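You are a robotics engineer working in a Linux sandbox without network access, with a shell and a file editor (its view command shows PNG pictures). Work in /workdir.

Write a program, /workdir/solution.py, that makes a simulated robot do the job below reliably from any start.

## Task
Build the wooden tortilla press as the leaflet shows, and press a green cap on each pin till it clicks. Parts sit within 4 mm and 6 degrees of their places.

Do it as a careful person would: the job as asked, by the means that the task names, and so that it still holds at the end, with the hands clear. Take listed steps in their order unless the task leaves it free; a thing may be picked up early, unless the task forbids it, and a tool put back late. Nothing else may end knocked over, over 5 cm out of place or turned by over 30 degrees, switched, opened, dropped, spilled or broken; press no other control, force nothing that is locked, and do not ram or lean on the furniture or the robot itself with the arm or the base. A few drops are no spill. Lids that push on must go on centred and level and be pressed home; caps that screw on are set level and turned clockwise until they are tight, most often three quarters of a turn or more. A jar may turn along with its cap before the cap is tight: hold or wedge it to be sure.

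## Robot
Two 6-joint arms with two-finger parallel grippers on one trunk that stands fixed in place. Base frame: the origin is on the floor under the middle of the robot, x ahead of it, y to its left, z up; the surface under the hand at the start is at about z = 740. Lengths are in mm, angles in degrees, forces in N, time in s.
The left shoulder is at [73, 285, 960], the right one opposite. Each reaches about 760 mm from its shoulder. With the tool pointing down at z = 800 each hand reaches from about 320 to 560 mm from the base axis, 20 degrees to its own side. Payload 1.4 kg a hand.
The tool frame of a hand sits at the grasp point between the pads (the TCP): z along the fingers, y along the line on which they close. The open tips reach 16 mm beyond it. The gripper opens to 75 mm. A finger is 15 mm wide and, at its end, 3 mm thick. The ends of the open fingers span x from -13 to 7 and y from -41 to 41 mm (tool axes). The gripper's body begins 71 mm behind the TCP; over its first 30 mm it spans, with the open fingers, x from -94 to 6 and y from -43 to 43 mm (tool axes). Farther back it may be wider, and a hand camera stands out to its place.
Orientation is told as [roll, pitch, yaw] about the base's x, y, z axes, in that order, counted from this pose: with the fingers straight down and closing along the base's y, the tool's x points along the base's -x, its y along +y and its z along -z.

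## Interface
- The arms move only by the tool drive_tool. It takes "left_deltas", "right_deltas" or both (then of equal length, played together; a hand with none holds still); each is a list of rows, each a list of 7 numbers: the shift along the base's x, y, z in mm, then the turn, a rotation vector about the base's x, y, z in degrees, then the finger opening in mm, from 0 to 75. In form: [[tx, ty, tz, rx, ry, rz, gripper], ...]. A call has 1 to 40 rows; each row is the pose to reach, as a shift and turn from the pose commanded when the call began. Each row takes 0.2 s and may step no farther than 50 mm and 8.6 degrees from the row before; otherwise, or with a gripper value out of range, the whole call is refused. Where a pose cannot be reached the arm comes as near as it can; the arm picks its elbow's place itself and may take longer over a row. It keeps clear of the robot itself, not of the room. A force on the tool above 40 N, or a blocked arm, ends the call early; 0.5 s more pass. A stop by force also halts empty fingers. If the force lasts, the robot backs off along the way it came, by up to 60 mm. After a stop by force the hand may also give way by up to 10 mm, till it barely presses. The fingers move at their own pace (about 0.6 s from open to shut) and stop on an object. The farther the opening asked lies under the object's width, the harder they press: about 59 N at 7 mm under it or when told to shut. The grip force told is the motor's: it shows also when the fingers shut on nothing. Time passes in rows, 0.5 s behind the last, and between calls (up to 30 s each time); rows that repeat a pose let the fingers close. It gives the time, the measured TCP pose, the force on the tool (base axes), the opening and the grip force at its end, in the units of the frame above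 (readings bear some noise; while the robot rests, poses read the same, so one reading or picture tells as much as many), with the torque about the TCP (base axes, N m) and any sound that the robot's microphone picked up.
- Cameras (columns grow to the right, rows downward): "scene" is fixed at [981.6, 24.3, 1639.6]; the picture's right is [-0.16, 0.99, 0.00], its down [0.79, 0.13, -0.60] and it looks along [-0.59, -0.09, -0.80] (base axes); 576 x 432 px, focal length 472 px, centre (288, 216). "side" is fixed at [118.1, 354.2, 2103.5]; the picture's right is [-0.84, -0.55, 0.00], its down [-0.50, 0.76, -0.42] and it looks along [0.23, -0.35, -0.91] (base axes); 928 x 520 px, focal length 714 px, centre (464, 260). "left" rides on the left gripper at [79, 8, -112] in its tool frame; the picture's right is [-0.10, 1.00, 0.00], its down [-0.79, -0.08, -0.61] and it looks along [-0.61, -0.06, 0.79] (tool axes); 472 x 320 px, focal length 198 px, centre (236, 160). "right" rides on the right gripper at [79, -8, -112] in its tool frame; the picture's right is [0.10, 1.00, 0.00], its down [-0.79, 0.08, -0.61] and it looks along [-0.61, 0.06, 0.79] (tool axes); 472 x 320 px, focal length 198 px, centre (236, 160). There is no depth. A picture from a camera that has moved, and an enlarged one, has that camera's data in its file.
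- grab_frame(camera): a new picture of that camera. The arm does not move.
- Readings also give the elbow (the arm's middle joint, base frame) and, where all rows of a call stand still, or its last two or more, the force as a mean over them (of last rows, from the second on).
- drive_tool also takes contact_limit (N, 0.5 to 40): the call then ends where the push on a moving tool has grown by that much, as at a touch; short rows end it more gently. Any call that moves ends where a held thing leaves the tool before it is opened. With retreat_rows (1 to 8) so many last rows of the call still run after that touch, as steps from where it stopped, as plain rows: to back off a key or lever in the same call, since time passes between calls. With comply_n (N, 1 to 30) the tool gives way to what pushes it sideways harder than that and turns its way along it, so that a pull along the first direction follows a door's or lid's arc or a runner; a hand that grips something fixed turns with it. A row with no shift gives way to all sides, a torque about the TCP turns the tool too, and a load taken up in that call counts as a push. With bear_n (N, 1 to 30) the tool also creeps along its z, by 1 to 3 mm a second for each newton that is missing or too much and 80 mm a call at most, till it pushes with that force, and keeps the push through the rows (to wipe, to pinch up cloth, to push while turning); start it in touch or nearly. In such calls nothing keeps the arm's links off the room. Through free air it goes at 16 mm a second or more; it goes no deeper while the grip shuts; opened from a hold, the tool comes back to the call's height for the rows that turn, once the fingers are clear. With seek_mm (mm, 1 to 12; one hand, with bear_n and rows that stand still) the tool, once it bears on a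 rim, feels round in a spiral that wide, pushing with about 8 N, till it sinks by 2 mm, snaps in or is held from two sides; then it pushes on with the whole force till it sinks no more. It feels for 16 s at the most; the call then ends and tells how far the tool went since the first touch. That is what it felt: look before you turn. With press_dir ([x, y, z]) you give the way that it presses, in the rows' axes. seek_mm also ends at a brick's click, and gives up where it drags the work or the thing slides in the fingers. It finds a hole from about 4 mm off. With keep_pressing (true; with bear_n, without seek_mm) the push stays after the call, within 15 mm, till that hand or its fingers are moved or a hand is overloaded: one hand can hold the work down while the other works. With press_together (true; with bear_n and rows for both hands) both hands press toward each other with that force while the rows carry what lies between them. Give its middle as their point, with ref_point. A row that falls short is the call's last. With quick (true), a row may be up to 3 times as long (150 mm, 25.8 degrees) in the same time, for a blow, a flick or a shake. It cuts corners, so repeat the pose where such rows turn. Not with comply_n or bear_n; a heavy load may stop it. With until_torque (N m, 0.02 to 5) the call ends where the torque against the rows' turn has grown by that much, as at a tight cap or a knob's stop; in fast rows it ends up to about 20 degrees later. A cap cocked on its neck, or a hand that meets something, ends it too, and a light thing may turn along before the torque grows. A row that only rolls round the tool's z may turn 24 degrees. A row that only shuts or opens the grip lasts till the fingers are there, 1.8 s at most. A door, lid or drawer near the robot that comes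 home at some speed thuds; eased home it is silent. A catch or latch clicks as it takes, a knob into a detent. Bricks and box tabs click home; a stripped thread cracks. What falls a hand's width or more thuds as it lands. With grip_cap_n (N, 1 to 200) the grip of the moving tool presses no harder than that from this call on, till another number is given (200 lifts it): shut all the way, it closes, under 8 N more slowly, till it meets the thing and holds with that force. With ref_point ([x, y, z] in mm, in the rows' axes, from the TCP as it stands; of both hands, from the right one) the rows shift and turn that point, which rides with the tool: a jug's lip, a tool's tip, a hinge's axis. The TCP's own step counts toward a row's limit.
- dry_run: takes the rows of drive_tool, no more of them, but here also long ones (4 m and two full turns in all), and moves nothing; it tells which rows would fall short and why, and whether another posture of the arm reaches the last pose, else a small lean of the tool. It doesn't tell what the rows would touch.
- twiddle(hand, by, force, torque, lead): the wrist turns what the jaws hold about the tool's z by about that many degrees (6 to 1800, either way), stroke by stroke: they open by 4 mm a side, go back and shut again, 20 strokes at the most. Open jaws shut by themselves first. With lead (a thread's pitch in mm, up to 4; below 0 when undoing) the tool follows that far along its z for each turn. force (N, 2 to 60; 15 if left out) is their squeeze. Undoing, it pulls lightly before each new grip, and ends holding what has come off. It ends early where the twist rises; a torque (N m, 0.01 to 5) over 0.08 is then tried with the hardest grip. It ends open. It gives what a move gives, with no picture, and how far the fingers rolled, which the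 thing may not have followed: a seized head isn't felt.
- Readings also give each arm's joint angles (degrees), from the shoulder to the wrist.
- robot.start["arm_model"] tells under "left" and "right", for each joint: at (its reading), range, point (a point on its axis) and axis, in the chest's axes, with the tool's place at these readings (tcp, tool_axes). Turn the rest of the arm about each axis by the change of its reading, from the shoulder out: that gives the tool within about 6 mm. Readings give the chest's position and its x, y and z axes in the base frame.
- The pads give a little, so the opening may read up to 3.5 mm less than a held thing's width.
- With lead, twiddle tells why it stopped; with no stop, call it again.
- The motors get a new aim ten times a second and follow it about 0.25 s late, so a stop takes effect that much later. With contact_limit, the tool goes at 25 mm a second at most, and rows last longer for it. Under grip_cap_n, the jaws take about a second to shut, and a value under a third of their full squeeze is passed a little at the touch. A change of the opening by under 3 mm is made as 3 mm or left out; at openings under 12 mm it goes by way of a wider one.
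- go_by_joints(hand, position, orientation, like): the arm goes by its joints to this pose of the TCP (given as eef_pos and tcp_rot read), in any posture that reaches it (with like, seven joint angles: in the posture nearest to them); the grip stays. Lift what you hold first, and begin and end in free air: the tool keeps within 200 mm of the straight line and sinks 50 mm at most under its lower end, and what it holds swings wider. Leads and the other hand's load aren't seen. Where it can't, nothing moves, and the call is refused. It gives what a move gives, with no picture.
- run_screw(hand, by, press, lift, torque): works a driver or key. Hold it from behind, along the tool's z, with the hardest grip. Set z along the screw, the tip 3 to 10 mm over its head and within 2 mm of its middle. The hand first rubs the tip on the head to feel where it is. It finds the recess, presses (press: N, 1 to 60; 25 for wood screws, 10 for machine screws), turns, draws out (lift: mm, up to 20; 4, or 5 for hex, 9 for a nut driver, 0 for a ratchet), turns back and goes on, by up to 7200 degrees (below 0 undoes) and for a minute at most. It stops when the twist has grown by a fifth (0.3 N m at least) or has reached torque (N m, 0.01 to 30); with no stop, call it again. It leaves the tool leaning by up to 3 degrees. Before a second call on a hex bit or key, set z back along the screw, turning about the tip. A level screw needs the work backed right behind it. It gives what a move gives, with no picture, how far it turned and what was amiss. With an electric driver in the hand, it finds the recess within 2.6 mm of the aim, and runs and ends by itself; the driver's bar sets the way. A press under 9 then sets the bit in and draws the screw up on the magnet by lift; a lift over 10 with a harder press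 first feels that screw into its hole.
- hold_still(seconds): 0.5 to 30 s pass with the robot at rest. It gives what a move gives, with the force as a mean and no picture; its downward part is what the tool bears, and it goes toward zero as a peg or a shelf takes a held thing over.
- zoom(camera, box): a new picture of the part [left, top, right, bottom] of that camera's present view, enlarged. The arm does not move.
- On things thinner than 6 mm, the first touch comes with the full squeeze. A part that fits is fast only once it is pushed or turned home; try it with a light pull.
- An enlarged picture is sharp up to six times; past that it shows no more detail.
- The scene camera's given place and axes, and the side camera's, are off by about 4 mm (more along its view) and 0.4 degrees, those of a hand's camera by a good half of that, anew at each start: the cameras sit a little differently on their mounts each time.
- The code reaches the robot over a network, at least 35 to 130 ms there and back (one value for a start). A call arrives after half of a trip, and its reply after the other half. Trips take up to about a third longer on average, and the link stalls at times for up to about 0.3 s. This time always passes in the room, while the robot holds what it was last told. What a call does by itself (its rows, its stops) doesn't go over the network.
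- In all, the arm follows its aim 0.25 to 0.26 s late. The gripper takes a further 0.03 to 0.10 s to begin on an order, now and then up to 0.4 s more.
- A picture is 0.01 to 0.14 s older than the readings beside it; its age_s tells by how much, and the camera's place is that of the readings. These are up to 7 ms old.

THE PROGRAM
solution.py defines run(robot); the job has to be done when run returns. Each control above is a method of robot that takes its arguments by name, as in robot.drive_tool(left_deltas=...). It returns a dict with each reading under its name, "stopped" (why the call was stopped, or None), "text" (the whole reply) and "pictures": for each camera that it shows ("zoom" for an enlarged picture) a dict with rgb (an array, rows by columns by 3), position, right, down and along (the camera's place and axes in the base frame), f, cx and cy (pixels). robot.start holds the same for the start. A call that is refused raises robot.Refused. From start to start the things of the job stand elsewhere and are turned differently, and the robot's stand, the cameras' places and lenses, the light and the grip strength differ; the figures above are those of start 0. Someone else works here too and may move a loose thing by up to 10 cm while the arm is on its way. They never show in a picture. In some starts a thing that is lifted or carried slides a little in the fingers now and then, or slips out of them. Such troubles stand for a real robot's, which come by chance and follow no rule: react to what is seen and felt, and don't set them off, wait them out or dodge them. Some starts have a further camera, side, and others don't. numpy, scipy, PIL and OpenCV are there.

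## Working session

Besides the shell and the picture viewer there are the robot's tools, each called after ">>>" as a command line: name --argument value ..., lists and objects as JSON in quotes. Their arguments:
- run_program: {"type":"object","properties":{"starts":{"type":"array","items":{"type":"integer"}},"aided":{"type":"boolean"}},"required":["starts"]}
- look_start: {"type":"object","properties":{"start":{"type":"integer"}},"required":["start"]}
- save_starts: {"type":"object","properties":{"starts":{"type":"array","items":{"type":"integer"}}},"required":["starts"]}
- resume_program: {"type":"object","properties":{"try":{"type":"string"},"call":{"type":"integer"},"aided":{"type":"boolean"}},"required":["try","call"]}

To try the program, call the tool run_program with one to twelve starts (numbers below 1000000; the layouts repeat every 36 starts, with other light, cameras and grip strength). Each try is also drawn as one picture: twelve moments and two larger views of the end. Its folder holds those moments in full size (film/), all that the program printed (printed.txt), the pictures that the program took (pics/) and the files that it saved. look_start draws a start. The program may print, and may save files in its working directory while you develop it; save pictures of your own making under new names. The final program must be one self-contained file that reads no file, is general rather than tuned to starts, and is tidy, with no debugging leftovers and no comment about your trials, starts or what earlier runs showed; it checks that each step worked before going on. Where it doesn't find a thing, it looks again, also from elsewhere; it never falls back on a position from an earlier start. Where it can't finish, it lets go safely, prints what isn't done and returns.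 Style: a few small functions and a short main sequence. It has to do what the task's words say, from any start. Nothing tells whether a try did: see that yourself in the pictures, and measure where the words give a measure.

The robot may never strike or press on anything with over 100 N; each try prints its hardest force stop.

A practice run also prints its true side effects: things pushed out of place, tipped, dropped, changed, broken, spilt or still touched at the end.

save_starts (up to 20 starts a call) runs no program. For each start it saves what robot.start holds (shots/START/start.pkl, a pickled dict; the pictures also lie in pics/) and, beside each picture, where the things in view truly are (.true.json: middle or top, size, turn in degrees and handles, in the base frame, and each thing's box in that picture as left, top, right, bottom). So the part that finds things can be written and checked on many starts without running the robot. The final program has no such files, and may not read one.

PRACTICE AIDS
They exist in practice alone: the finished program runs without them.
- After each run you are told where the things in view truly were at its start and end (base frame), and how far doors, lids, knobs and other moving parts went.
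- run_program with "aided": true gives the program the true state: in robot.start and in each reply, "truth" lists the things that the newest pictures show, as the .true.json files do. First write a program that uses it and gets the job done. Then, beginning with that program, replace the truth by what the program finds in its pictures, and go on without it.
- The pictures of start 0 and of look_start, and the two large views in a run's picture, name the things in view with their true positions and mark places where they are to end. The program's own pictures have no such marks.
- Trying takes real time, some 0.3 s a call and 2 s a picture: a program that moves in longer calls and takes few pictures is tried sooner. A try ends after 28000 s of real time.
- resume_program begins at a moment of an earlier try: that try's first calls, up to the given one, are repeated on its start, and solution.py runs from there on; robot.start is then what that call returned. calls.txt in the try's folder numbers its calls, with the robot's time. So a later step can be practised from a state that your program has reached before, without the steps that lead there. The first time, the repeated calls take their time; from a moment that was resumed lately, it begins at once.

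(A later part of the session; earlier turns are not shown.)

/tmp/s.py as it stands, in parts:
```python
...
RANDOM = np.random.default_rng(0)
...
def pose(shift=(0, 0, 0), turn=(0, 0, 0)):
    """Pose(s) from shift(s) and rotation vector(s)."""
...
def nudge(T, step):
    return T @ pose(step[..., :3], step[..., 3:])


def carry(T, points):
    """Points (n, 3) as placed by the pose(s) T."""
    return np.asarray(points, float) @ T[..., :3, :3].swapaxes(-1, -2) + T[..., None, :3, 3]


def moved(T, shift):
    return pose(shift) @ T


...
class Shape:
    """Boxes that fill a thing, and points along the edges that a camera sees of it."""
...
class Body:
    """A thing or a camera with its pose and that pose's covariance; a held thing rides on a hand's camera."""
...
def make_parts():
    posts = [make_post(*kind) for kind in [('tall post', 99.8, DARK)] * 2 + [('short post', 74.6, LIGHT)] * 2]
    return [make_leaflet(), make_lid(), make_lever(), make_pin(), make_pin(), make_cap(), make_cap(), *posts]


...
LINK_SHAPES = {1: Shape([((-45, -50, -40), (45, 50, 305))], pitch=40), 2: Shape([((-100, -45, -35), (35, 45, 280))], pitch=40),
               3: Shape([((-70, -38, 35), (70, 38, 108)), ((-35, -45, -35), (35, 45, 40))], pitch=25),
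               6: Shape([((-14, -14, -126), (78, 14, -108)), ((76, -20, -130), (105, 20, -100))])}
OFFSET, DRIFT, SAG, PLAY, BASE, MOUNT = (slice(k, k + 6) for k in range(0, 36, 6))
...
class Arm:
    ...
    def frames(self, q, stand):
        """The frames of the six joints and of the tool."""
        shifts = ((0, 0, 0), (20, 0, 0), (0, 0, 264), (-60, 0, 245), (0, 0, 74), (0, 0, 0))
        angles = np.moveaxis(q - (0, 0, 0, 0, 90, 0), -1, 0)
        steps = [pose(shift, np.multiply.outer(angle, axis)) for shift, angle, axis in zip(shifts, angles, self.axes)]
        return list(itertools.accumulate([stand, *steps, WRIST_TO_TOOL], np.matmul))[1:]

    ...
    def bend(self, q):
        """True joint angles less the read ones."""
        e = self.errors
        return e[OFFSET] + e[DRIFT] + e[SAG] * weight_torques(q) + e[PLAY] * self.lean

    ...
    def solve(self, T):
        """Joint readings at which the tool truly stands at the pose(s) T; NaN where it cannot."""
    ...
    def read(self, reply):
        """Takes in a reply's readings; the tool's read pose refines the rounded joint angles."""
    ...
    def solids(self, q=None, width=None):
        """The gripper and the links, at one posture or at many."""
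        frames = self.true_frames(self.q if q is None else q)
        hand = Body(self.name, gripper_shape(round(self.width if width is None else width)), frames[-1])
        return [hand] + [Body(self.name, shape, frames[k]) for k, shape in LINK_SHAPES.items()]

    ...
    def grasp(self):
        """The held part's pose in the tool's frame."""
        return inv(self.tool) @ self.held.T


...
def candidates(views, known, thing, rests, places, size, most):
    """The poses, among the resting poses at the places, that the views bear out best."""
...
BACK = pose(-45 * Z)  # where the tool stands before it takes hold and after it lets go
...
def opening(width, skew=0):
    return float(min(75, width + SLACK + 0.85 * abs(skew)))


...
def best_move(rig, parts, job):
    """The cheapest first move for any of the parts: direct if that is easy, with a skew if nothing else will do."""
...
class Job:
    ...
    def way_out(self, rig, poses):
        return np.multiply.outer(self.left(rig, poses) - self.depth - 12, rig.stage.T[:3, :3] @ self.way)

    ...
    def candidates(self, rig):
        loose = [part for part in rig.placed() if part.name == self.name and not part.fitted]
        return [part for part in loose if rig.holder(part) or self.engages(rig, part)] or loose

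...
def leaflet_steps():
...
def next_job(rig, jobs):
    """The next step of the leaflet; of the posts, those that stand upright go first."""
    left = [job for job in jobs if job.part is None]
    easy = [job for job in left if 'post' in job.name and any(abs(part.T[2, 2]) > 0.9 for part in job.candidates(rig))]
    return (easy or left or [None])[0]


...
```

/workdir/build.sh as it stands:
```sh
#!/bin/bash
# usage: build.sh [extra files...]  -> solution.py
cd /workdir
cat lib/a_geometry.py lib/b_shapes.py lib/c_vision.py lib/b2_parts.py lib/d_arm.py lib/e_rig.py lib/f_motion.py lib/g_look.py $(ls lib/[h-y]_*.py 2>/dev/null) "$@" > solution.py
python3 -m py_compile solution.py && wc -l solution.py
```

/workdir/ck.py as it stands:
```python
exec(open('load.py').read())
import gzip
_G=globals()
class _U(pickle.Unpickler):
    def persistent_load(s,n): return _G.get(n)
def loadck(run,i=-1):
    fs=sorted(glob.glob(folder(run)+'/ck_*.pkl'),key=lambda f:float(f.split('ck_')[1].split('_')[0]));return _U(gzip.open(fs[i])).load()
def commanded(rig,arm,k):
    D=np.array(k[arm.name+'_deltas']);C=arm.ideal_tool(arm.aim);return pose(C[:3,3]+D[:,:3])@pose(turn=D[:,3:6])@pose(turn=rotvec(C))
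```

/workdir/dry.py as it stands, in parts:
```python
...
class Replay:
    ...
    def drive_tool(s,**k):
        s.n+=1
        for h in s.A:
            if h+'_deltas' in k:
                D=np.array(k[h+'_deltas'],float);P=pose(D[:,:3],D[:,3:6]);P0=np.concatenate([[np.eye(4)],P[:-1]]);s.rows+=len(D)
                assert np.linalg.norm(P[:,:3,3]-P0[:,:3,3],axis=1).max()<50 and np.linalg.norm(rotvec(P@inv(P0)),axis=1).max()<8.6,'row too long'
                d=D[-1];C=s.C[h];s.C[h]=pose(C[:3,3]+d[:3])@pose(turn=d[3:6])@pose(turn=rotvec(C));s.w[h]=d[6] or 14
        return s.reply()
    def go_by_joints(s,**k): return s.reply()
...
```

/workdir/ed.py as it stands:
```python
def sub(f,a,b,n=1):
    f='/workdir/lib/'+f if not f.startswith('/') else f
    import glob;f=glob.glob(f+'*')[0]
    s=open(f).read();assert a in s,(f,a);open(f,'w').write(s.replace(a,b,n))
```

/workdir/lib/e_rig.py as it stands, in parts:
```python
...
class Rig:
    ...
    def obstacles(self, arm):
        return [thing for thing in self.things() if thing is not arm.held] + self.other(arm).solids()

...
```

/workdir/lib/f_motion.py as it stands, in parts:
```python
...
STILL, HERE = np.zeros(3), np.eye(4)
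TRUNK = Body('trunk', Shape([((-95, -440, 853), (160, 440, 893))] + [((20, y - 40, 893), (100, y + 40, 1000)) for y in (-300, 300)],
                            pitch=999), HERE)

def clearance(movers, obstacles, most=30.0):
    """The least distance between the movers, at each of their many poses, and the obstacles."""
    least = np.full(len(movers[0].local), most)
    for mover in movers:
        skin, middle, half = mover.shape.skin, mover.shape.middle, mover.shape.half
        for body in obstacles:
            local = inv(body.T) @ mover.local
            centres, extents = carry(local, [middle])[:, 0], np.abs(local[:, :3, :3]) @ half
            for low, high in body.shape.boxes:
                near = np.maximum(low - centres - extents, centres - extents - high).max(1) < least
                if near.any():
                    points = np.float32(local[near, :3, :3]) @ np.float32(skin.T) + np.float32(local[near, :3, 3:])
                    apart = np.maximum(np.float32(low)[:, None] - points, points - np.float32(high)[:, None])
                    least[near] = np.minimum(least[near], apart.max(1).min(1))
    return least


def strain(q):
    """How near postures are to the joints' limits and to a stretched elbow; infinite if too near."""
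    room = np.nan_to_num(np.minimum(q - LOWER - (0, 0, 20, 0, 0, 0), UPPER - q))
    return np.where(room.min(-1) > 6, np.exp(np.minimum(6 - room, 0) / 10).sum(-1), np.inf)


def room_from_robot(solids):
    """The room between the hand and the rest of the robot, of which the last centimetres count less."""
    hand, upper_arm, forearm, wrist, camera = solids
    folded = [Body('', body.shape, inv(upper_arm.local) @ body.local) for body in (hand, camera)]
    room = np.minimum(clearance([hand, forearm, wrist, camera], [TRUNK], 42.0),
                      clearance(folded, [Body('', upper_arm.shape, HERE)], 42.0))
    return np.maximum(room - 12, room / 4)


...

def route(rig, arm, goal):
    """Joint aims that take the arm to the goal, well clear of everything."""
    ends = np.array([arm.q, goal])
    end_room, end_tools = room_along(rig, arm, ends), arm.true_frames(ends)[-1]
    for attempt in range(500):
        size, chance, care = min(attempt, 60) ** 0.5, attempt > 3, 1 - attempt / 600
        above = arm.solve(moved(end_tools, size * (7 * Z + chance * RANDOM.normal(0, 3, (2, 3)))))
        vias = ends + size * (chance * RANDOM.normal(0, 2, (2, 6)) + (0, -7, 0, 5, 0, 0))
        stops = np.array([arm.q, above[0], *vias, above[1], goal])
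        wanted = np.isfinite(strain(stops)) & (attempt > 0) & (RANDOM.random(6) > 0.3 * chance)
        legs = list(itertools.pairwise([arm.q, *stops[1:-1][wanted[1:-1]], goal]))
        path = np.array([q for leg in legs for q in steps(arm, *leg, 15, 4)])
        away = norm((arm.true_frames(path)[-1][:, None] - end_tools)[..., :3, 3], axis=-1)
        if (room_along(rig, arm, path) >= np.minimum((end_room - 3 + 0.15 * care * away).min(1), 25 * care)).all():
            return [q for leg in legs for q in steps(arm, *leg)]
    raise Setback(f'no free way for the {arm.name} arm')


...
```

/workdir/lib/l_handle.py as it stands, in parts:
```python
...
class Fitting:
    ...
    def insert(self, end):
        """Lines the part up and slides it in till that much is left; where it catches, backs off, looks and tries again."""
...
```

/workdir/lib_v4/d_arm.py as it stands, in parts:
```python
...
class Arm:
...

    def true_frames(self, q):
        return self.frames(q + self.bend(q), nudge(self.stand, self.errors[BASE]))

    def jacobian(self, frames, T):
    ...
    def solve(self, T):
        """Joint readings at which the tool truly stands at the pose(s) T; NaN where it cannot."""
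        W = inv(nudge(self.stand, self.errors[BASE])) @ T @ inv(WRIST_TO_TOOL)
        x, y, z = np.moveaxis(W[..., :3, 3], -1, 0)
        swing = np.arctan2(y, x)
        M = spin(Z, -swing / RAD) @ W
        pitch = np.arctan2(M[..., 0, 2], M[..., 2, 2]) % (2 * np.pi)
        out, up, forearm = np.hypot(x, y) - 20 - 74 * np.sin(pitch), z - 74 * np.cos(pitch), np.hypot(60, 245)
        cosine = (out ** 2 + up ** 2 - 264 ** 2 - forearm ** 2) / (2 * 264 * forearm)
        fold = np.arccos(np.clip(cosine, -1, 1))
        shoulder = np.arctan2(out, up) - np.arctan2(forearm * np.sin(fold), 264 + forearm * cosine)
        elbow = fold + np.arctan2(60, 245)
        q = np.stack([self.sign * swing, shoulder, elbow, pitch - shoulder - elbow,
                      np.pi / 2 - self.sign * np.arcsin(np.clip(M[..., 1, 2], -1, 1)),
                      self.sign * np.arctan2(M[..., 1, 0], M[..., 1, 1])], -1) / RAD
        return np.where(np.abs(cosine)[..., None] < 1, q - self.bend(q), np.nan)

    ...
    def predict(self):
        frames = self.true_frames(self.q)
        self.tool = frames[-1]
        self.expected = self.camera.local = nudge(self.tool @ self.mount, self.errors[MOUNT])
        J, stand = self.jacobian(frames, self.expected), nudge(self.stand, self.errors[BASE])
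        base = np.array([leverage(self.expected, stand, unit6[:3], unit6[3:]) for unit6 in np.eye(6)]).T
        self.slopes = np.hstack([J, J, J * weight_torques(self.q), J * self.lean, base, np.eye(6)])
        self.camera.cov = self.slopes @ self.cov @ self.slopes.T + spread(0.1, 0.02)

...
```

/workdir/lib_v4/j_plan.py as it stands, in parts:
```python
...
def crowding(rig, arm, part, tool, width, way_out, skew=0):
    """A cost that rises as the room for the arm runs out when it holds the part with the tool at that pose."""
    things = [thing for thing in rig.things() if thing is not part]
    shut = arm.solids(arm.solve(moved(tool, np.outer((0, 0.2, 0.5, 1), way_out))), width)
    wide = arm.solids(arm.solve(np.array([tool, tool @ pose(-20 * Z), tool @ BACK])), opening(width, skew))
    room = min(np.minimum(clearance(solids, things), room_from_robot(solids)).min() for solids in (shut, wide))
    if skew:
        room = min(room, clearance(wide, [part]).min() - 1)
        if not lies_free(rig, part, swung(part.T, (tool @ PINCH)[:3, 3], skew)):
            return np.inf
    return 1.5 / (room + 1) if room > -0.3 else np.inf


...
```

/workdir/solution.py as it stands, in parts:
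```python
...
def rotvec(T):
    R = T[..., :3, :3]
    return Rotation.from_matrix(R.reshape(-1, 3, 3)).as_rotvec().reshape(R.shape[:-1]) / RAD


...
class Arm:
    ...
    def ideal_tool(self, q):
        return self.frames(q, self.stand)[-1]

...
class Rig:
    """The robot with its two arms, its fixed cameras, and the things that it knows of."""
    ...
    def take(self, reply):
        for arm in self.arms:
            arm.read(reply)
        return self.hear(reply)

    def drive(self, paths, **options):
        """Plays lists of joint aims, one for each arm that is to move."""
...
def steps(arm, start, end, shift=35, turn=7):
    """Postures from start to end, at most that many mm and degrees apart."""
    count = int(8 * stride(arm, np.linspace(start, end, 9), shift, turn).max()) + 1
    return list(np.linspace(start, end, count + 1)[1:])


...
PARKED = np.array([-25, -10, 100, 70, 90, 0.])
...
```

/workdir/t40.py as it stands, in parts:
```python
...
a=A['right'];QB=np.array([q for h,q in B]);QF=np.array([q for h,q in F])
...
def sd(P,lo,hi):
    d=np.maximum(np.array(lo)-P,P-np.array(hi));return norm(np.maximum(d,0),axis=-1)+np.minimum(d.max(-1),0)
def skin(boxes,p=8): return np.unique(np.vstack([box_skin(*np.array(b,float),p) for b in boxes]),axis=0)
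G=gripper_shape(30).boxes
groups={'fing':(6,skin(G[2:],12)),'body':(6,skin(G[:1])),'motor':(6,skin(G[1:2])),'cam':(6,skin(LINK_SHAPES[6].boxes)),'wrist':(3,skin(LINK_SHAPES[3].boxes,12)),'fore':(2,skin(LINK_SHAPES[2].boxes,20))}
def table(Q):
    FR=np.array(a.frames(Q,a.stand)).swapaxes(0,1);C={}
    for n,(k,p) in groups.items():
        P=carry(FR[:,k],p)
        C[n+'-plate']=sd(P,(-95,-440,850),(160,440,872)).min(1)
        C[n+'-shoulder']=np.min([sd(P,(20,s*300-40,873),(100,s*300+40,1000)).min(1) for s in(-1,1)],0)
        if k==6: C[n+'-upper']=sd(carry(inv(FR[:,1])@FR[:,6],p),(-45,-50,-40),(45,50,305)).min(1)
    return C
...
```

View /workdir/m.png

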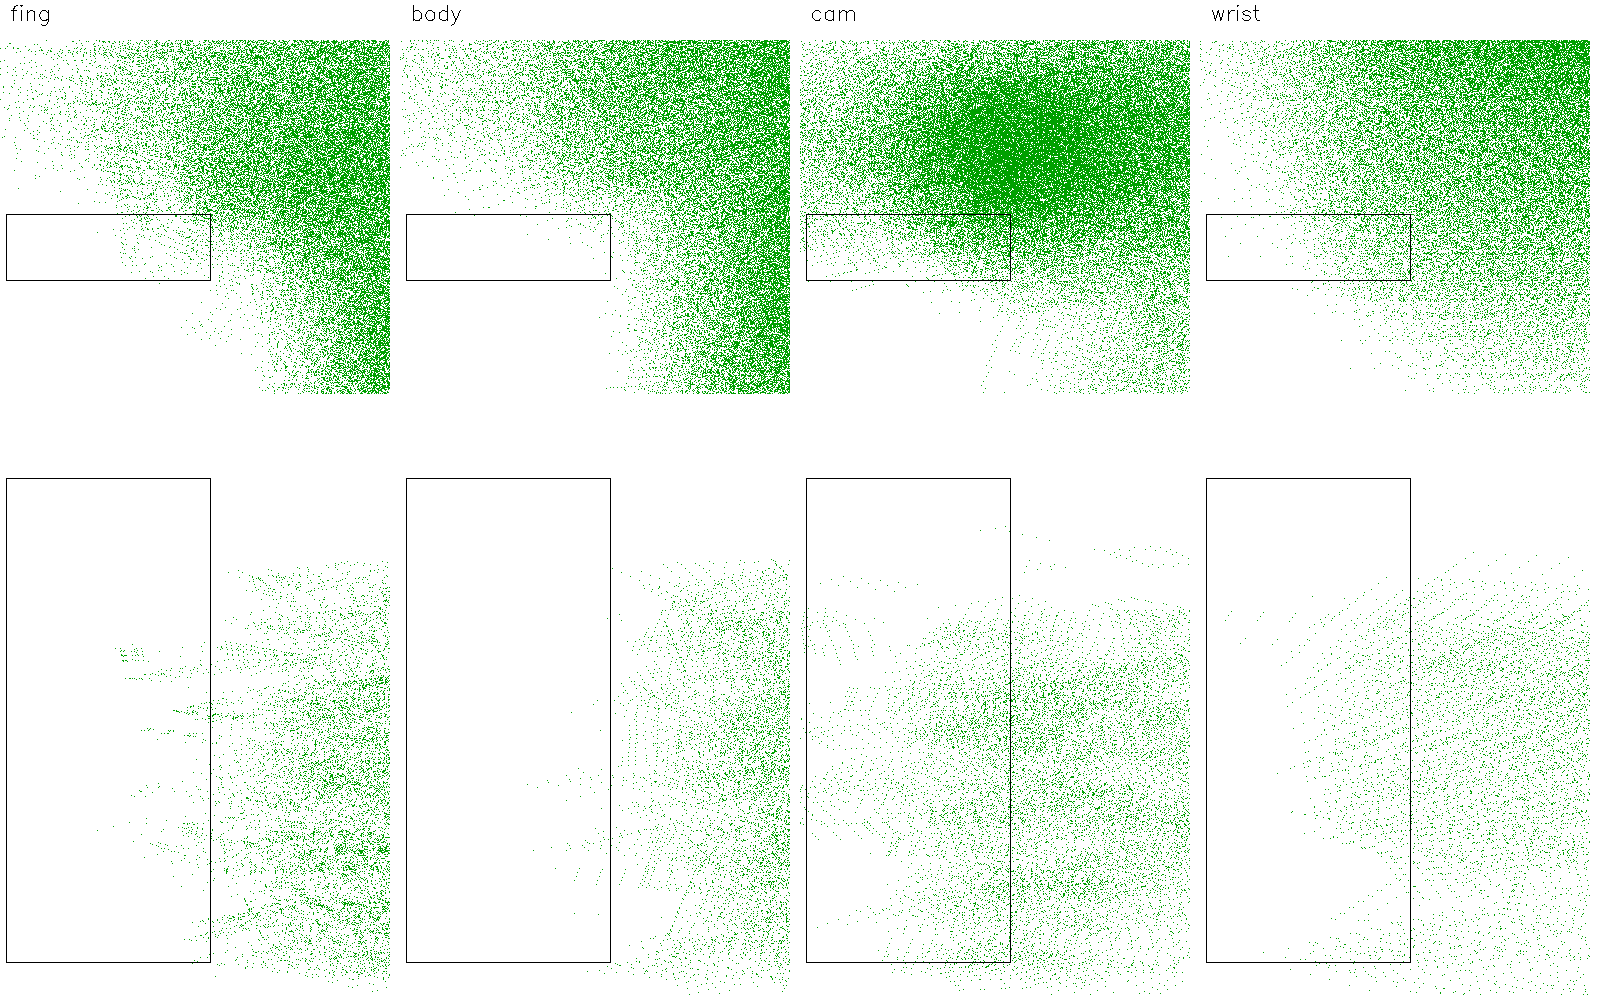

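```bash
cd /workdir && cat > t42.py <<'E'
s=open('t40.py').read();exec(s[:s.index('def table')])
from scipy.optimize import least_squares
def FRs(Q): return np.array(a.frames(Q,a.stand)).swapaxes(0,1)
FR=FRs(np.vstack([QB,QF]));y=np.r_[np.ones(len(QB)),np.zeros(len(QF))]
groups={n:(k,skin(b,p)) for n,k,b,p in(('fing',6,G[2:],25),('body',6,G[:1],14),('motor',6,G[1:2],20),('cam',6,LINK_SHAPES[6].boxes,12),('wrist',3,LINK_SHAPES[3].boxes,20),('fore',2,LINK_SHAPES[2].boxes,30))}
W={n:carry(FR[:,k],p).astype(np.float32) for n,(k,p) in groups.items()}
up=np.array([sd(carry(inv(FR[:,1])@FR[:,6],groups[n][1]),(-45,-50,-40),(45,50,305)).min(1) for n in('body','cam','fing')]).min(0)
sh=np.min([sd(w,(20,-340,850),(100,-260,1000)).min(1) for w in W.values()],0)
far=(up>25)&(sh>25);print(far.sum(),y[far].sum());yy=y[far];W={n:w[far][...,[0,2]] for n,w in W.items()}
def sd2(P,lo,hi):
    d=np.maximum(np.float32(lo)-P,P-np.float32(hi));return (np.hypot(*np.maximum(d,0).transpose(2,0,1))+np.minimum(d.max(-1),0)).min(1)
def model(p): return np.array([sd2(W[n],(-95,p[2]),(p[0],p[1]))-p[3+i] for i,n in enumerate(W)])
def res(p):
    d=model(p).min(0);return np.r_[np.where(yy==1,d,np.minimum(d,0)),(p[3:]-10)*.05]
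for p0 in([165,840,800],[150,830,815],[160,850,700]):
    r=least_squares(res,np.r_[p0,[8.]*6],loss='soft_l1',f_scale=2,diff_step=None,jac=lambda p:np.array([(res(p+e*.5)-res(p-e*.5)) for e in np.eye(9)]).T,max_nfev=25);p=r.x
    print(round(r.cost),dict(zip(['xf','zt','zb']+list(W),p.round(1).tolist())))
M=model(p);d=M.min(0)
for i,n in enumerate(W):
    s=M.argmin(0)==i;b=s&(yy==1);f=s&(yy==0)
    print(n,b.sum(),np.percentile(d[b],[0,10,50,90,100]) if b.any() else '',f.sum(),np.percentile(d[f],[0,3,10]) if f.any() else '')
E
time python3 t42.py
```

```text
1088 911
1250 654.0
3653 {'xf': 185.3, 'zt': 868.9, 'zb': 788.9, 'fing': -7.1, 'body': -18.8, 'motor': -31.2, 'cam': -25.3, 'wrist': -38.5, 'fore': -37.7}
3521 {'xf': 189.1, 'zt': 867.7, 'zb': 795.5, 'fing': -9.4, 'body': -22.5, 'motor': -29.9, 'cam': -26.2, 'wrist': -33.9, 'fore': -35.6}
4146 {'xf': 181.6, 'zt': 874.6, 'zb': 667.6, 'fing': -8.3, 'body': -12.5, 'motor': -28.3, 'cam': -26.4, 'wrist': -42.5, 'fore': -53.1}
fing 267 [-23.46  -6.46   0.86   5.43   9.89] 116 [-24.41 -14.08  -6.65]
body 213 [-27.03  -5.4    0.89   4.46   5.95] 105 [-16.99 -12.83  -6.24]
motor 0  12 [-0.11  0.25  1.09]
cam 172 [-23.83  -6.54   0.75   5.27   9.18] 284 [-34.78  -3.87   0.72]
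wrist 2 [-0.07  1.13  5.94 10.76 11.96] 68 [-14.21   4.16   6.98]
fore 0  11 [-0.14  2.81  9.68]
real	0m11.440s
user	0m16.556s
sys	0m0.139s
```

```bash
cd /workdir && cat > t43.py <<'E'
s=open('t42.py').read();exec(s[:s.index('def sd2')])
T=FR[far,6];T3=FR[far,3]
def model(p):
    S=p[3:].reshape(-1,4);P=np.concatenate([carry(T,S[:-1,:3]),carry(T3,S[-1:,:3])],1)[...,[0,2]]
    return sd(P,(-95,p[2]),(p[0],p[1]))-S[:,3]
init=np.array([(0,0,0,15),(-25,0,-40,30),(-45,0,-70,45),(-44,0,-120,35),(85,0,-115,15),(30,0,-117,15),(-15,25,-65,20),(-15,-25,-65,20),(-75,25,-65,20),(-75,-25,-65,20),(0,0,70,30)],float)
out=[]
for K in(5,6,10):
  best=None
  for t in range(5):
    S0=np.vstack([init[:K],init[-1:]]);p0=np.r_[160,850,820,(S0+RANDOM.normal(0,6,S0.shape)).ravel()]
    def res(p):
        d=model(p).min(1);return np.r_[np.where(yy==1,d,np.minimum(d,0)),(p-p0)*.02]
    r=least_squares(res,p0,loss='soft_l1',f_scale=1,max_nfev=60)
    if best is None or r.cost<best.cost: best=r
  M=model(best.x);d=M.min(1);print(K,round(best.cost,1),best.x[:3],np.percentile(d[yy==1],[0,2,10,50,90,98,100]),np.percentile(d[yy==0],[0,1,3,10]))
  print(np.c_[best.x[3:].reshape(-1,4),np.bincount(M.argmin(1)[yy==1],minlength=K+1)].round(1))
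E
time python3 t43.py
```

```text
1088 911
1250 654.0
5 1622.9 [156.48 853.24 798.86] [-30.78 -12.87  -2.72   0.36   3.29  13.74  21.65] [-27.6  -16.05  -7.74  -1.39]
[[  -1.4   32.6    4.5   20.8   78. ]
 [ -21.3   -0.3  -56.9   71.9  261. ]
 [ -71.4  -37.4  -65.2   36.4   19. ]
 [ -83.2   49.9  -61.4   23.2  127. ]
 [  86.2   -8.6 -121.9   22.5  167. ]
 [  -3.7   10.9   71.8   33.8    2. ]]
6 1891.3 [156.28 853.47 801.4 ] [-30.4  -13.11  -3.4    0.33   4.87  12.83  18.22] [-25.16 -14.91  -6.01  -0.93]
[[   3.   -38.2   10.5   13.4   37. ]
 [ -18.6    4.   -49.3   67.4  282. ]
 [ -82.4   48.9  -62.    24.5  133. ]
 [ -64.6  -29.1  -67.3   46.    27. ]
 [  85.7   -8.4 -122.2   22.9  170. ]
 [  48.2   21.2 -115.     9.6    4. ]
 [   2.    11.2   66.9   32.3    1. ]]
10 673.3 [157.23 854.91 798.04] [-18.01  -3.95  -1.92   0.07   2.24   4.85   6.87] [-15.26  -4.06  -2.29   0.8 ]
[[  -2.1   32.5    1.7   21.1  100. ]
 [   2.4  -35.7    7.4   15.1   44. ]
 [ -39.5   26.1  -55.3   43.7   34. ]
 [ -52.5    7.8 -111.5   28.4    0. ]
 [  85.9   -8.4 -122.5   21.4  169. ]
 [  25.8    1.6 -110.     5.5    0. ]
 [  -3.9   43.   -54.2   28.3  116. ]
 [  -9.8  -40.3  -53.1   32.1   45. ]
 [ -84.5   51.3  -62.1   20.5  125. ]
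 [ -73.2  -40.9  -68.2   31.7   19. ]
 [  -0.2   11.    74.4   31.2    2. ]]
real	0m8.792s
user	0m16.507s
sys	0m0.131s
```

```bash
cd /workdir && cat > t44.py <<'E'
s=open('t40.py').read();exec(s[:s.index('def skin')])
for camboxes in ([((-14, -14, -126), (78, 14, -108)), ((76, -20, -130), (105, 20, -100))],[((-14, -14, -126), (78, 14, -108)), ((74, -21, -134), (99, 21, -104))],[((-14, -14, -126), (78, 14, -108)), ((74, -20, -135), (99, 20, -108))]):
  LINK_SHAPES[6]=Shape(camboxes)
  plate=Body('',Shape([((-95,-440,798),(157,440,855))],pitch=999),HERE);sh=Body('',Shape([((20,y-40,855),(100,y+40,1000)) for y in(-300,300)],pitch=999),HERE)
  def table(Q):
    hand,up,fore,wrist,cam=a.solids(Q,75);C={}
    for n,b in dict(hand=hand,fore=fore,wrist=wrist,cam=cam).items():
        C[n+'-plate']=clearance([b],[plate],99.);C[n+'-sh']=clearance([b],[sh],99.)
        if n in('hand','cam'): C[n+'-upper']=clearance([Body('',b.shape,inv(up.local)@b.local)],[Body('',up.shape,HERE)],99.)
    return C
  CB,CF=table(QB),table(QF);M=np.array(list(CB.values()));MF=np.array(list(CF.values()))
  for j,n in enumerate(CB):
    s=M.argmin(0)==j;f=MF.argmin(0)==j
    if s.any() or f.any(): print(n,s.sum(),np.percentile(M[j,s],[0,10,50,90,98,100]) if s.any() else '',f.sum(),np.percentile(MF[j,f],[0,10]) if f.any() else '')
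  print()
E
time python3 t44.py
```

```text
1088 911
hand-plate 547 [-4.91  1.3   3.92  6.29  8.18  9.71] 142 [-7.76 -0.11]
hand-upper 105 [-17.56 -13.7   -9.16  -3.51   1.08   3.59] 13 [-16.54 -14.51]
fore-plate 1 [-5.8 -5.8 -5.8 -5.8 -5.8 -5.8] 33 [-23.89 -10.98]
fore-sh 11 [-11.43  -8.46  -4.5    1.18   4.82   5.73] 78 [-17.95 -15.39]
wrist-plate 15 [-17.57 -11.98  -1.22   4.67   6.76   7.52] 121 [-17.57 -11.87]
wrist-sh 2 [-16.86 -15.22  -8.69  -2.16  -0.85  -0.52] 8 [-21.55 -15.06]
cam-plate 197 [-14.23  -9.18  -2.45   2.51   4.46   4.99] 369 [-16.28  -3.97]
cam-sh 2 [-5.62 -5.04 -2.69 -0.34  0.12  0.24] 8 [-8.99 -0.9 ]
cam-upper 208 [-28.25 -22.06 -11.71  -5.22  -1.09   4.  ] 139 [-28.64 -23.58]

hand-plate 557 [-4.91  1.3   3.93  6.29  8.18  9.71] 155 [-7.76  0.44]
hand-upper 104 [-17.56 -13.58  -9.12  -3.5    1.08   3.59] 12 [-15.1  -11.87]
fore-plate 2 [-5.8  -4.84 -1.03  2.78  3.55  3.74] 33 [-23.89 -10.98]
fore-sh 11 [-11.43  -8.46  -4.5    1.18   4.82   5.73] 86 [-17.95 -15.16]
wrist-plate 14 [-17.57 -12.38  -2.16   5.88   7.21   7.52] 123 [-17.57 -11.79]
wrist-sh 2 [-16.86 -15.22  -8.69  -2.16  -0.85  -0.52] 10 [-21.55 -13.2 ]
cam-plate 193 [-14.27  -7.38   0.22   5.93   7.52   8.34] 344 [-14.76   0.23]
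cam-sh 2 [0.62 1.   2.52 4.04 4.34 4.42] 4 [-4.47 -1.08]
cam-upper 203 [-25.36 -18.76  -7.73  -0.09   2.33   3.18] 144 [-27.29 -20.  ]

hand-plate 560 [-4.91  1.31  3.93  6.29  8.18  9.71] 167 [-7.76  0.58]
hand-upper 104 [-17.56 -13.58  -9.12  -3.5    1.08   3.59] 12 [-15.1  -11.87]
fore-plate 2 [-5.8  -4.84 -1.03  2.78  3.55  3.74] 33 [-23.89 -10.98]
fore-sh 12 [-11.43  -8.44  -4.49   5.27   5.95   6.01] 88 [-17.95 -15.07]
wrist-plate 15 [-17.57 -11.98  -3.11   5.72   7.19   7.52] 124 [-17.57 -11.74]
wrist-sh 2 [-16.86 -15.22  -8.69  -2.16  -0.85  -0.52] 10 [-21.55 -13.2 ]
cam-plate 190 [-14.07  -6.89   1.55   6.36   8.28   8.88] 325 [-12.57   2.03]
cam-sh 2 [1.09 1.39 2.62 3.84 4.09 4.15] 4 [-5.69 -1.97]
cam-upper 201 [-24.97 -17.89  -7.28   0.41   2.67   3.68] 148 [-27.59 -18.89]

real	0m0.771s
user	0m0.824s
sys	0m0.124s
```

```bash
cd /workdir && cat > xj.py <<'E'
def run(robot):
    import pickle,re
    rig=Rig(robot);D=pickle.load(open('/workdir/runs/033_start21/dry.pkl','rb'))
    for a in rig.arms: a.grip=15.
    rig.drive({arm: steps(arm, arm.aim, PARKED) for arm in rig.arms})
    arm=rig.left;out=[]
    for h,Q,r in D[:60]:
        A=arm.ideal_tool(Q);s=arm.ideal_tool(arm.aim)
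        rows=np.c_[A[:,:3,3]-s[:3,3],rotvec(A@inv(s)),np.full(len(A),15.)].tolist()
        try: t=robot.dry_run(left_deltas=rows)['text']
        except robot.Refused: continue
        f=lambda r:(re.search(r'\(row (\d+): the arm would meet the robot',r) or [0,'-'])[1]
        out.append(f(r)+'/'+f(t))
    print(' '.join(out))
E
./build.sh xj.py && echo "def note(*a): pass" >> solution.py
```

```text
1778 solution.py
```

>>> run_program --starts '[21]' --aided true

```text
start 21: the program ran to its end; ended at 7 s after 61 calls; force stops 0; side effects: none; picture: runs/034_start21/film.png
truly, at the start (base frame, mm): short post middle [579.0, -172.0, 759.0], turned 92.0 degrees; short post middle [517.0, -303.0, 789.0], turned -67.0 degrees; tall post middle [243.0, -200.0, 802.0], turned -90.0 degrees; tall post middle [395.0, -294.0, 802.0], turned -132.0 degrees; press lid middle [530.0, 335.0, 775.0], turned -102.0 degrees; press lever middle [287.0, 126.0, 764.0], turned -90.0 degrees; hinge pin middle [385.0, -155.0, 762.0], turned -90.0 degrees; hinge pin middle [385.0, -225.0, 762.0], turned -90.0 degrees; pin cap middle [286.0, -155.0, 762.0], turned -90.0 degrees; pin cap middle [286.0, -225.0, 762.0], turned -90.0 degrees; tortilla press work board middle [377.0, 55.0, 753.0], turned -90.0 degrees; press bed middle [442.0, 55.0, 766.0], turned -90.0 degrees; folded teal t-shirt middle [363.0, -518.0, 771.0], turned -89.0 degrees; folded white t-shirt middle [361.0, -515.0, 750.0], turned -91.0 degrees; leaflet middle [696.0, -19.0, 873.0], turned -88.0 degrees
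truly, at the end (base frame, mm): short post middle [579.0, -172.0, 759.0], turned 92.0 degrees; short post middle [517.0, -303.0, 789.0], turned -67.0 degrees; tall post middle [243.0, -200.0, 802.0], turned -90.0 degrees; tall post middle [395.0, -294.0, 802.0], turned -132.0 degrees; press lid middle [530.0, 335.0, 775.0], turned -102.0 degrees; press lever middle [287.0, 126.0, 764.0], turned -90.0 degrees; hinge pin middle [385.0, -155.0, 762.0], turned -90.0 degrees; hinge pin middle [385.0, -225.0, 762.0], turned -90.0 degrees; pin cap middle [286.0, -155.0, 762.0], turned -90.0 degrees; pin cap middle [286.0, -225.0, 762.0], turned -90.0 degrees; folded teal t-shirt middle [363.0, -518.0, 771.0], turned -89.0 degrees; folded white t-shirt middle [361.0, -515.0, 750.0], turned -91.0 degrees; yellow t-shirt middle [610.0, -501.0, 768.0], its own corners (two of the hem, then the upper outer ends) [[547.0, -483.0, 742.0], [575.0, -570.0, 742.0], [606.0, -597.0, 741.0], [566.0, -419.0, 741.0]], the middle of its top edge [709.0, -522.0, 742.0], 20% lying open
-/- 20/35 35/35 30/30 -/- -/- 29/- 29/29 28/37 -/- 39/39 -/- 23/35 21/33 32/36 25/36 34/- 35/38 -/- 22/35 38/38 -/- 32/- 30/36 26/34 26/26 -/- 22/30 11/11 -/- -/- -/- 38/38 32/- -/- 34/34 -/- -/- -/- -/- 24/35 29/38 -/- -/- -/- -/- -/- -/- 39/39 -/- -/- 34/- 27/27 -/- -/- 32/32 34/- 35/- 34/36 -/-
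```

```bash
cd /workdir && cat > /tmp/e1.py <<'E'
import sys; sys.path.insert(0,'/workdir')
from ed import sub
sub('d_a','((76, -20, -130), (105, 20, -100))','((74, -21, -134), (100, 21, -103))')
sub('d_a','''    def true_frames(self, q):
        return self.frames(q + self.bend(q), nudge(self.stand, self.errors[BASE]))
''','''    def true_stand(self):
        return nudge(self.stand, self.errors[BASE])

    def true_frames(self, q):
        return self.frames(q + self.bend(q), self.true_stand())
''')
sub('d_a','W = inv(nudge(self.stand, self.errors[BASE])) @ T','W = inv(self.true_stand()) @ T')
sub('d_a','self.expected), nudge(self.stand, self.errors[BASE])','self.expected), self.true_stand()')
s=open('lib/f_motion.py').read()
a=s.index("TRUNK = ");b=s.index("def clearance")
s=s[:a]+'''TRUNK = Shape([((-95, -440, 798), (157, 440, 855))] + [((20, y - 40, 855), (100, y + 40, 1000)) for y in (-300, 300)], pitch=999)


'''+s[b:]
a=s.index("def room_from_robot");b=s.index("def route")
s=s[:a]+'''def room_from_robot(arm, postures, width, load=()):
    """The room between the hand and the rest of the robot, as it truly is and as the robot itself reckons it."""
    hand, upper_arm, forearm, wrist, camera = arm.solids(np.vstack([postures, postures - arm.bend(postures)]), width)
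    folded = [Body('', body.shape, inv(upper_arm.local) @ body.local) for body in (hand, camera)]
    trunk = Body('trunk', TRUNK, arm.true_stand() @ inv(arm.stand))
    room = np.minimum(clearance([hand, forearm, wrist, camera], [trunk], 45.0),
                      clearance(folded, [Body('', upper_arm.shape, HERE)], 45.0) + 4)
    room = (room.reshape(2, -1) - [[4], [11]]).min(0)
    return np.minimum(room, clearance(load, [trunk])) if load else room


def room_along(rig, arm, postures):
    width = max(arm.width, arm.grip)
    solids = arm.solids(postures, width)
    load = [Body('load', arm.held.shape, solids[0].local @ arm.grasp())] if arm.held else []
    return np.minimum(clearance(solids + load, rig.obstacles(arm)), room_from_robot(arm, postures, width, load))


'''+s[b:]
open('lib/f_motion.py','w').write(s)
sub('j_p','''    shut = arm.solids(arm.solve(moved(tool, np.outer((0, 0.2, 0.5, 1), way_out))), width)
    wide = arm.solids(arm.solve(np.array([tool, tool @ pose(-20 * Z), tool @ BACK])), opening(width, skew))
    room = min(np.minimum(clearance(solids, things), room_from_robot(solids)).min() for solids in (shut, wide))
    if skew:
        room = min(room, clearance(wide, [part]).min() - 1)
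''','''    shut = arm.solve(moved(tool, np.outer((0, 0.2, 0.5, 1), way_out))), width
    wide = arm.solve(np.array([tool, tool @ pose(-20 * Z), tool @ BACK])), opening(width, skew)
    room = min(np.minimum(clearance(arm.solids(*way), things), room_from_robot(arm, *way) / 2).min() for way in (shut, wide))
    if skew:
        room = min(room, clearance(arm.solids(*wide), [part]).min() - 1)
''')
E
python3 /tmp/e1.py; grep -n "room_from_robot\|TRUNK" lib/*.py | cut -c1-140
cat > t45.py <<'E'
exec(open('ck.py').read())
def fresh(run,i):
    rig=loadck(run,i)
    for p,q in zip(rig.parts,make_parts()): p.__dict__.update({k:v for k,v in q.__dict__.items() if k not in('local','cov','parent','hunches','unsure','fitted')})
    jobs=leaflet_steps()
    for j,o in zip(jobs,rig.jobs): j.part=o.part
    rig.jobs=jobs;rig.setbacks=0;return rig
if __name__=='__main__':
  for spec in sys.argv[1:]:
    run,i=spec.split(':');rig=fresh(run,int(i));job=next_job(rig,rig.jobs);t=time.time()
    m=best_move(rig,job.candidates(rig),job)
    print(run,job.name,job.place,rig.stage.T[:2,3],m and (m.arm.name,m.final,round(m.cost,2)),round(time.time()-t,1))
    if m and m.final:
        tool=m.target@m.grip;w=job.way_out(rig,m.target);q=m.arm.solve(np.array([tool,moved(tool,w),tool@BACK]));print(q,room_from_robot(m.arm,q,33),strain(q))
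E
python3 t45.py 031_start18:4 031_start21:4 031_start23:4 031_start25:4 031_start23:6 031_start25:6
```

```text
lib/f_motion.py:5:TRUNK = Shape([((-95, -440, 798), (157, 440, 855))] + [((20, y - 40, 855), (100, y + 40, 1000)) for y in (-300, 300)], pit
lib/f_motion.py:31:def room_from_robot(arm, postures, width, load=()):
lib/f_motion.py:35:    trunk = Body('trunk', TRUNK, arm.true_stand() @ inv(arm.stand))
lib/f_motion.py:46:    return np.minimum(clearance(solids + load, rig.obstacles(arm)), room_from_robot(arm, postures, width, load))
lib/j_plan.py:67:    room = min(np.minimum(clearance(arm.solids(*way), things), room_from_robot(arm, *way) / 2).min() for way in (shut, wide
plan pin 5.03 0 [(0, 0, 4), (24, 0, 4)] 52
plan pin 4.97 0 [(0, 0, 4), (24, 0, 4)] 47
031_start18 pin (-0.8, 112, 61.3) [435.7  308.51] ('left', np.True_, np.float64(4.97)) 0.7
[[-29.17  18.24 123.89  15.57  64.52 -21.68]
 [-38.02   6.3  138.77  17.12  61.69 -31.13]
 [-32.76  10.96 122.9   25.57  63.29 -25.46]] [34.    2.13 34.  ] [0.02 0.06 0.02]
plan pin 5.14 0 [(0, 1, 4), (2, 1, 4)] 56
plan pin 4.93 0 [(0, 1, 4), (2, 1, 4)] 60
031_start21 pin (-0.8, 112, 61.3) [447.04  57.27] ('right', np.True_, np.float64(4.93)) 0.8
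[[ 55.32  54.65  62.99  33.72 106.38  50.27]
 [ 63.37  45.1   80.23  28.42 110.15  57.76]
 [ 56.74  46.78  68.64  36.34 107.07  51.57]] [34.    6.47 34.  ] [0.04 0.02 0.03]
plan pin 6.28 0 [(0, 1, 2), (27, 1, 2)] 69
plan pin 6.31 0 [(0, 1, 2), (27, 1, 2)] 67
031_start23 pin (-0.8, 112, 61.3) [439.4   3.1] ('right', np.True_, np.float64(6.28)) 0.9
[[ 45.27  42.4   88.44  16.22  75.57  50.93]
 [ 51.9   33.91 103.51   8.51  78.86  56.84]
 [ 43.9   34.52  92.31  20.51  74.91  49.7 ]] [34.   23.94 34.  ] [0.01 0.01 0.01]
plan pin 5.39 0 [(0, 1, 4), (2, 1, 4)] 70
plan pin 5.03 0 [(0, 0, 4), (2, 0, 4)] 75
031_start25 pin (-0.8, 112, 61.3) [447.   105.51] ('left', np.True_, np.float64(5.03)) 0.9
[[ 23.38  17.01 126.79  13.58 113.41  14.71]
 [ 30.86   3.77 142.83  14.17 116.17  22.39]
 [ 26.77   9.08 126.34  23.45 114.71  18.15]] [34.    2.83 34.  ] [0.02 0.08 0.02]
plan pin 6.34 0 [(0, 1, 2), (26, 1, 2)] 78
031_start23 pin (-0.8, -112, 86.3) [439.4   3.1] ('right', np.True_, np.float64(6.34)) 0.5
[[ 24.01  20.52 111.53  28.97  79.25  26.28]
 [ 29.42   8.7  126.95  24.6   80.7   31.56]
 [ 22.73  14.39 109.03  37.79  78.92  25.03]] [34. 34. 34.] [0.01 0.02 0.02]
plan pin 5.02 0 [(0, 1, 4), (3, 1, 4)] 68
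031_start25 pin (-0.8, -112, 86.3) [447.   105.51] ('right', np.True_, np.float64(5.02)) 0.4
[[ 35.46  19.24 123.91  -5.85  85.18  45.94]
 [ 44.95   7.83 138.96  -9.48  91.36  53.17]
 [ 34.91   8.96 127.91   0.51  84.83  45.53]] [34.   10.75 34.  ] [0.01 0.05 0.02]
```

```bash
cd /workdir && cat > xk.py <<'E'
def run(robot):
    np.set_printoptions(precision=1,suppress=True)
    rig=Rig(robot);arm=rig.left;arm.grip=33.
    rig.drive({a: steps(a, a.aim, PARKED) for a in rig.arms})
    def raw(path):
        A=arm.ideal_tool(np.array(path));s=arm.ideal_tool(arm.aim)
        r=rig.take(robot.drive_tool(left_deltas=np.c_[A[:,:3,3]-s[:3,3],rotvec(A@inv(s)),np.full(len(A),33.)].tolist()));arm.aim=path[-1]
        print([l[:150] for l in r['text'].split('\n') if 'reach' in l],arm.ideal_tool(arm.q)[:3,3],A[-1,:3,3],room_from_robot(arm,np.array([arm.q,arm.aim]),33));return r
    def go(q):
        T=arm.ideal_tool(q)
        try:
            rig.take(robot.go_by_joints(hand='left',position=T[:3,3].tolist(),orientation=Rotation.from_matrix(T[:3,:3]*(-1,1,-1)).as_euler('xyz',degrees=True).tolist()));arm.aim=q;print(' went',arm.q-q);return True
        except robot.Refused as e: print(' refused',e)
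    for g in ([49.3,12.2,138.3,0.3,119.1,41],[53.8,17.9,133.1,9.8,132.3,68.6]):
        G=arm.ideal_tool(np.array(g));G=moved(G,12*Z);pre=arm.solve(moved(G,(45,0,0)));up=arm.solve(moved(G,(45,0,130)))
        rig.drive({arm:steps(arm,arm.aim,up)+steps(arm,up,pre)})
        raw(list(arm.solve(moved(G,np.outer((30,15,0,-10,-20),X)))))
        raw([arm.aim]*2)
        if not go(arm.q): go(pre)
        raw(steps(arm,arm.aim,pre));rig.drive({arm:steps(arm,arm.aim,up)})
E
./build.sh xk.py && echo "def note(*a): pass" >> solution.py
```

```text
1788 solution.py
```

>>> run_program --starts '[20]' --aided true

```text
start 20: the program ran to its end; ended at 21 s after 13 calls; force stops 0; side effects: none; picture: runs/035_start20/film.png
truly, at the start (base frame, mm): short post middle [316.0, -287.0, 789.0], turned 101.0 degrees; short post middle [323.0, -211.0, 789.0], turned -62.0 degrees; tall post middle [549.0, -412.0, 802.0], turned -76.0 degrees; tall post middle [655.0, -342.0, 790.0], turned 85.0 degrees; press lid middle [568.0, 269.0, 775.0], turned -32.0 degrees; press lever middle [390.0, 29.0, 764.0], turned 83.0 degrees; hinge pin middle [485.0, -255.0, 762.0], turned -90.0 degrees; hinge pin middle [485.0, -325.0, 762.0], turned -90.0 degrees; pin cap middle [386.0, -255.0, 762.0], turned -90.0 degrees; pin cap middle [386.0, -325.0, 762.0], turned -90.0 degrees; tortilla press work board middle [477.0, -45.0, 753.0], turned -90.0 degrees; press bed middle [542.0, -45.0, 766.0], turned -90.0 degrees
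truly, at the end (base frame, mm): short post middle [316.0, -287.0, 789.0], turned 101.0 degrees; short post middle [323.0, -211.0, 789.0], turned -62.0 degrees; tall post middle [549.0, -412.0, 802.0], turned -76.0 degrees; tall post middle [655.0, -342.0, 790.0], turned 85.0 degrees; press lid middle [568.0, 269.0, 775.0], turned -32.0 degrees; press lever middle [390.0, 29.0, 764.0], turned 83.0 degrees; hinge pin middle [485.0, -255.0, 762.0], turned -90.0 degrees; hinge pin middle [485.0, -325.0, 762.0], turned -90.0 degrees; pin cap middle [386.0, -255.0, 762.0], turned -90.0 degrees; pin cap middle [386.0, -325.0, 762.0], turned -90.0 degrees; tortilla press work board middle [477.0, -45.0, 753.0], turned -90.0 degrees; press bed middle [542.0, -45.0, 766.0], turned -90.0 degrees; folded teal t-shirt middle [463.0, -618.0, 771.0], turned -89.0 degrees; folded white t-shirt middle [461.0, -615.0, 750.0], turned -91.0 degrees
["left hand out of reach, approached as far as the arm can: row 4 (row 4: the arm would meet the robot's body; short by 12.0 mm and 0.0 degrees)"] [322.3  82.8 822.6] [299.7  83.4 826.5] [ -3.5 -17.8]
[] [322.3  82.8 822.7] [299.7  83.4 826.5] [ -3.5 -17.8]
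 went [-0.1  0.1  0.  -0.1 -0.1 -0.1]
[] [361.1  86.5 828.1] [364.7  83.4 826.5] [29.8 33.5]
["left hand out of reach, approached as far as the arm can: row 4 (row 4: the arm would meet the robot's body; short by 9.0 mm and 0.0 degrees)"] [321.7  78.5 814.9] [301.4  81.  820.7] [ -9.4 -24.5]
[] [321.7  78.6 815.1] [301.4  81.  820.7] [ -9.4 -24.5]
 went [-0.1  0.   0.1 -0.2 -0.  -0.2]
[] [364.6  85.4 824.2] [366.4  81.  820.7] [33.9 34. ]
```

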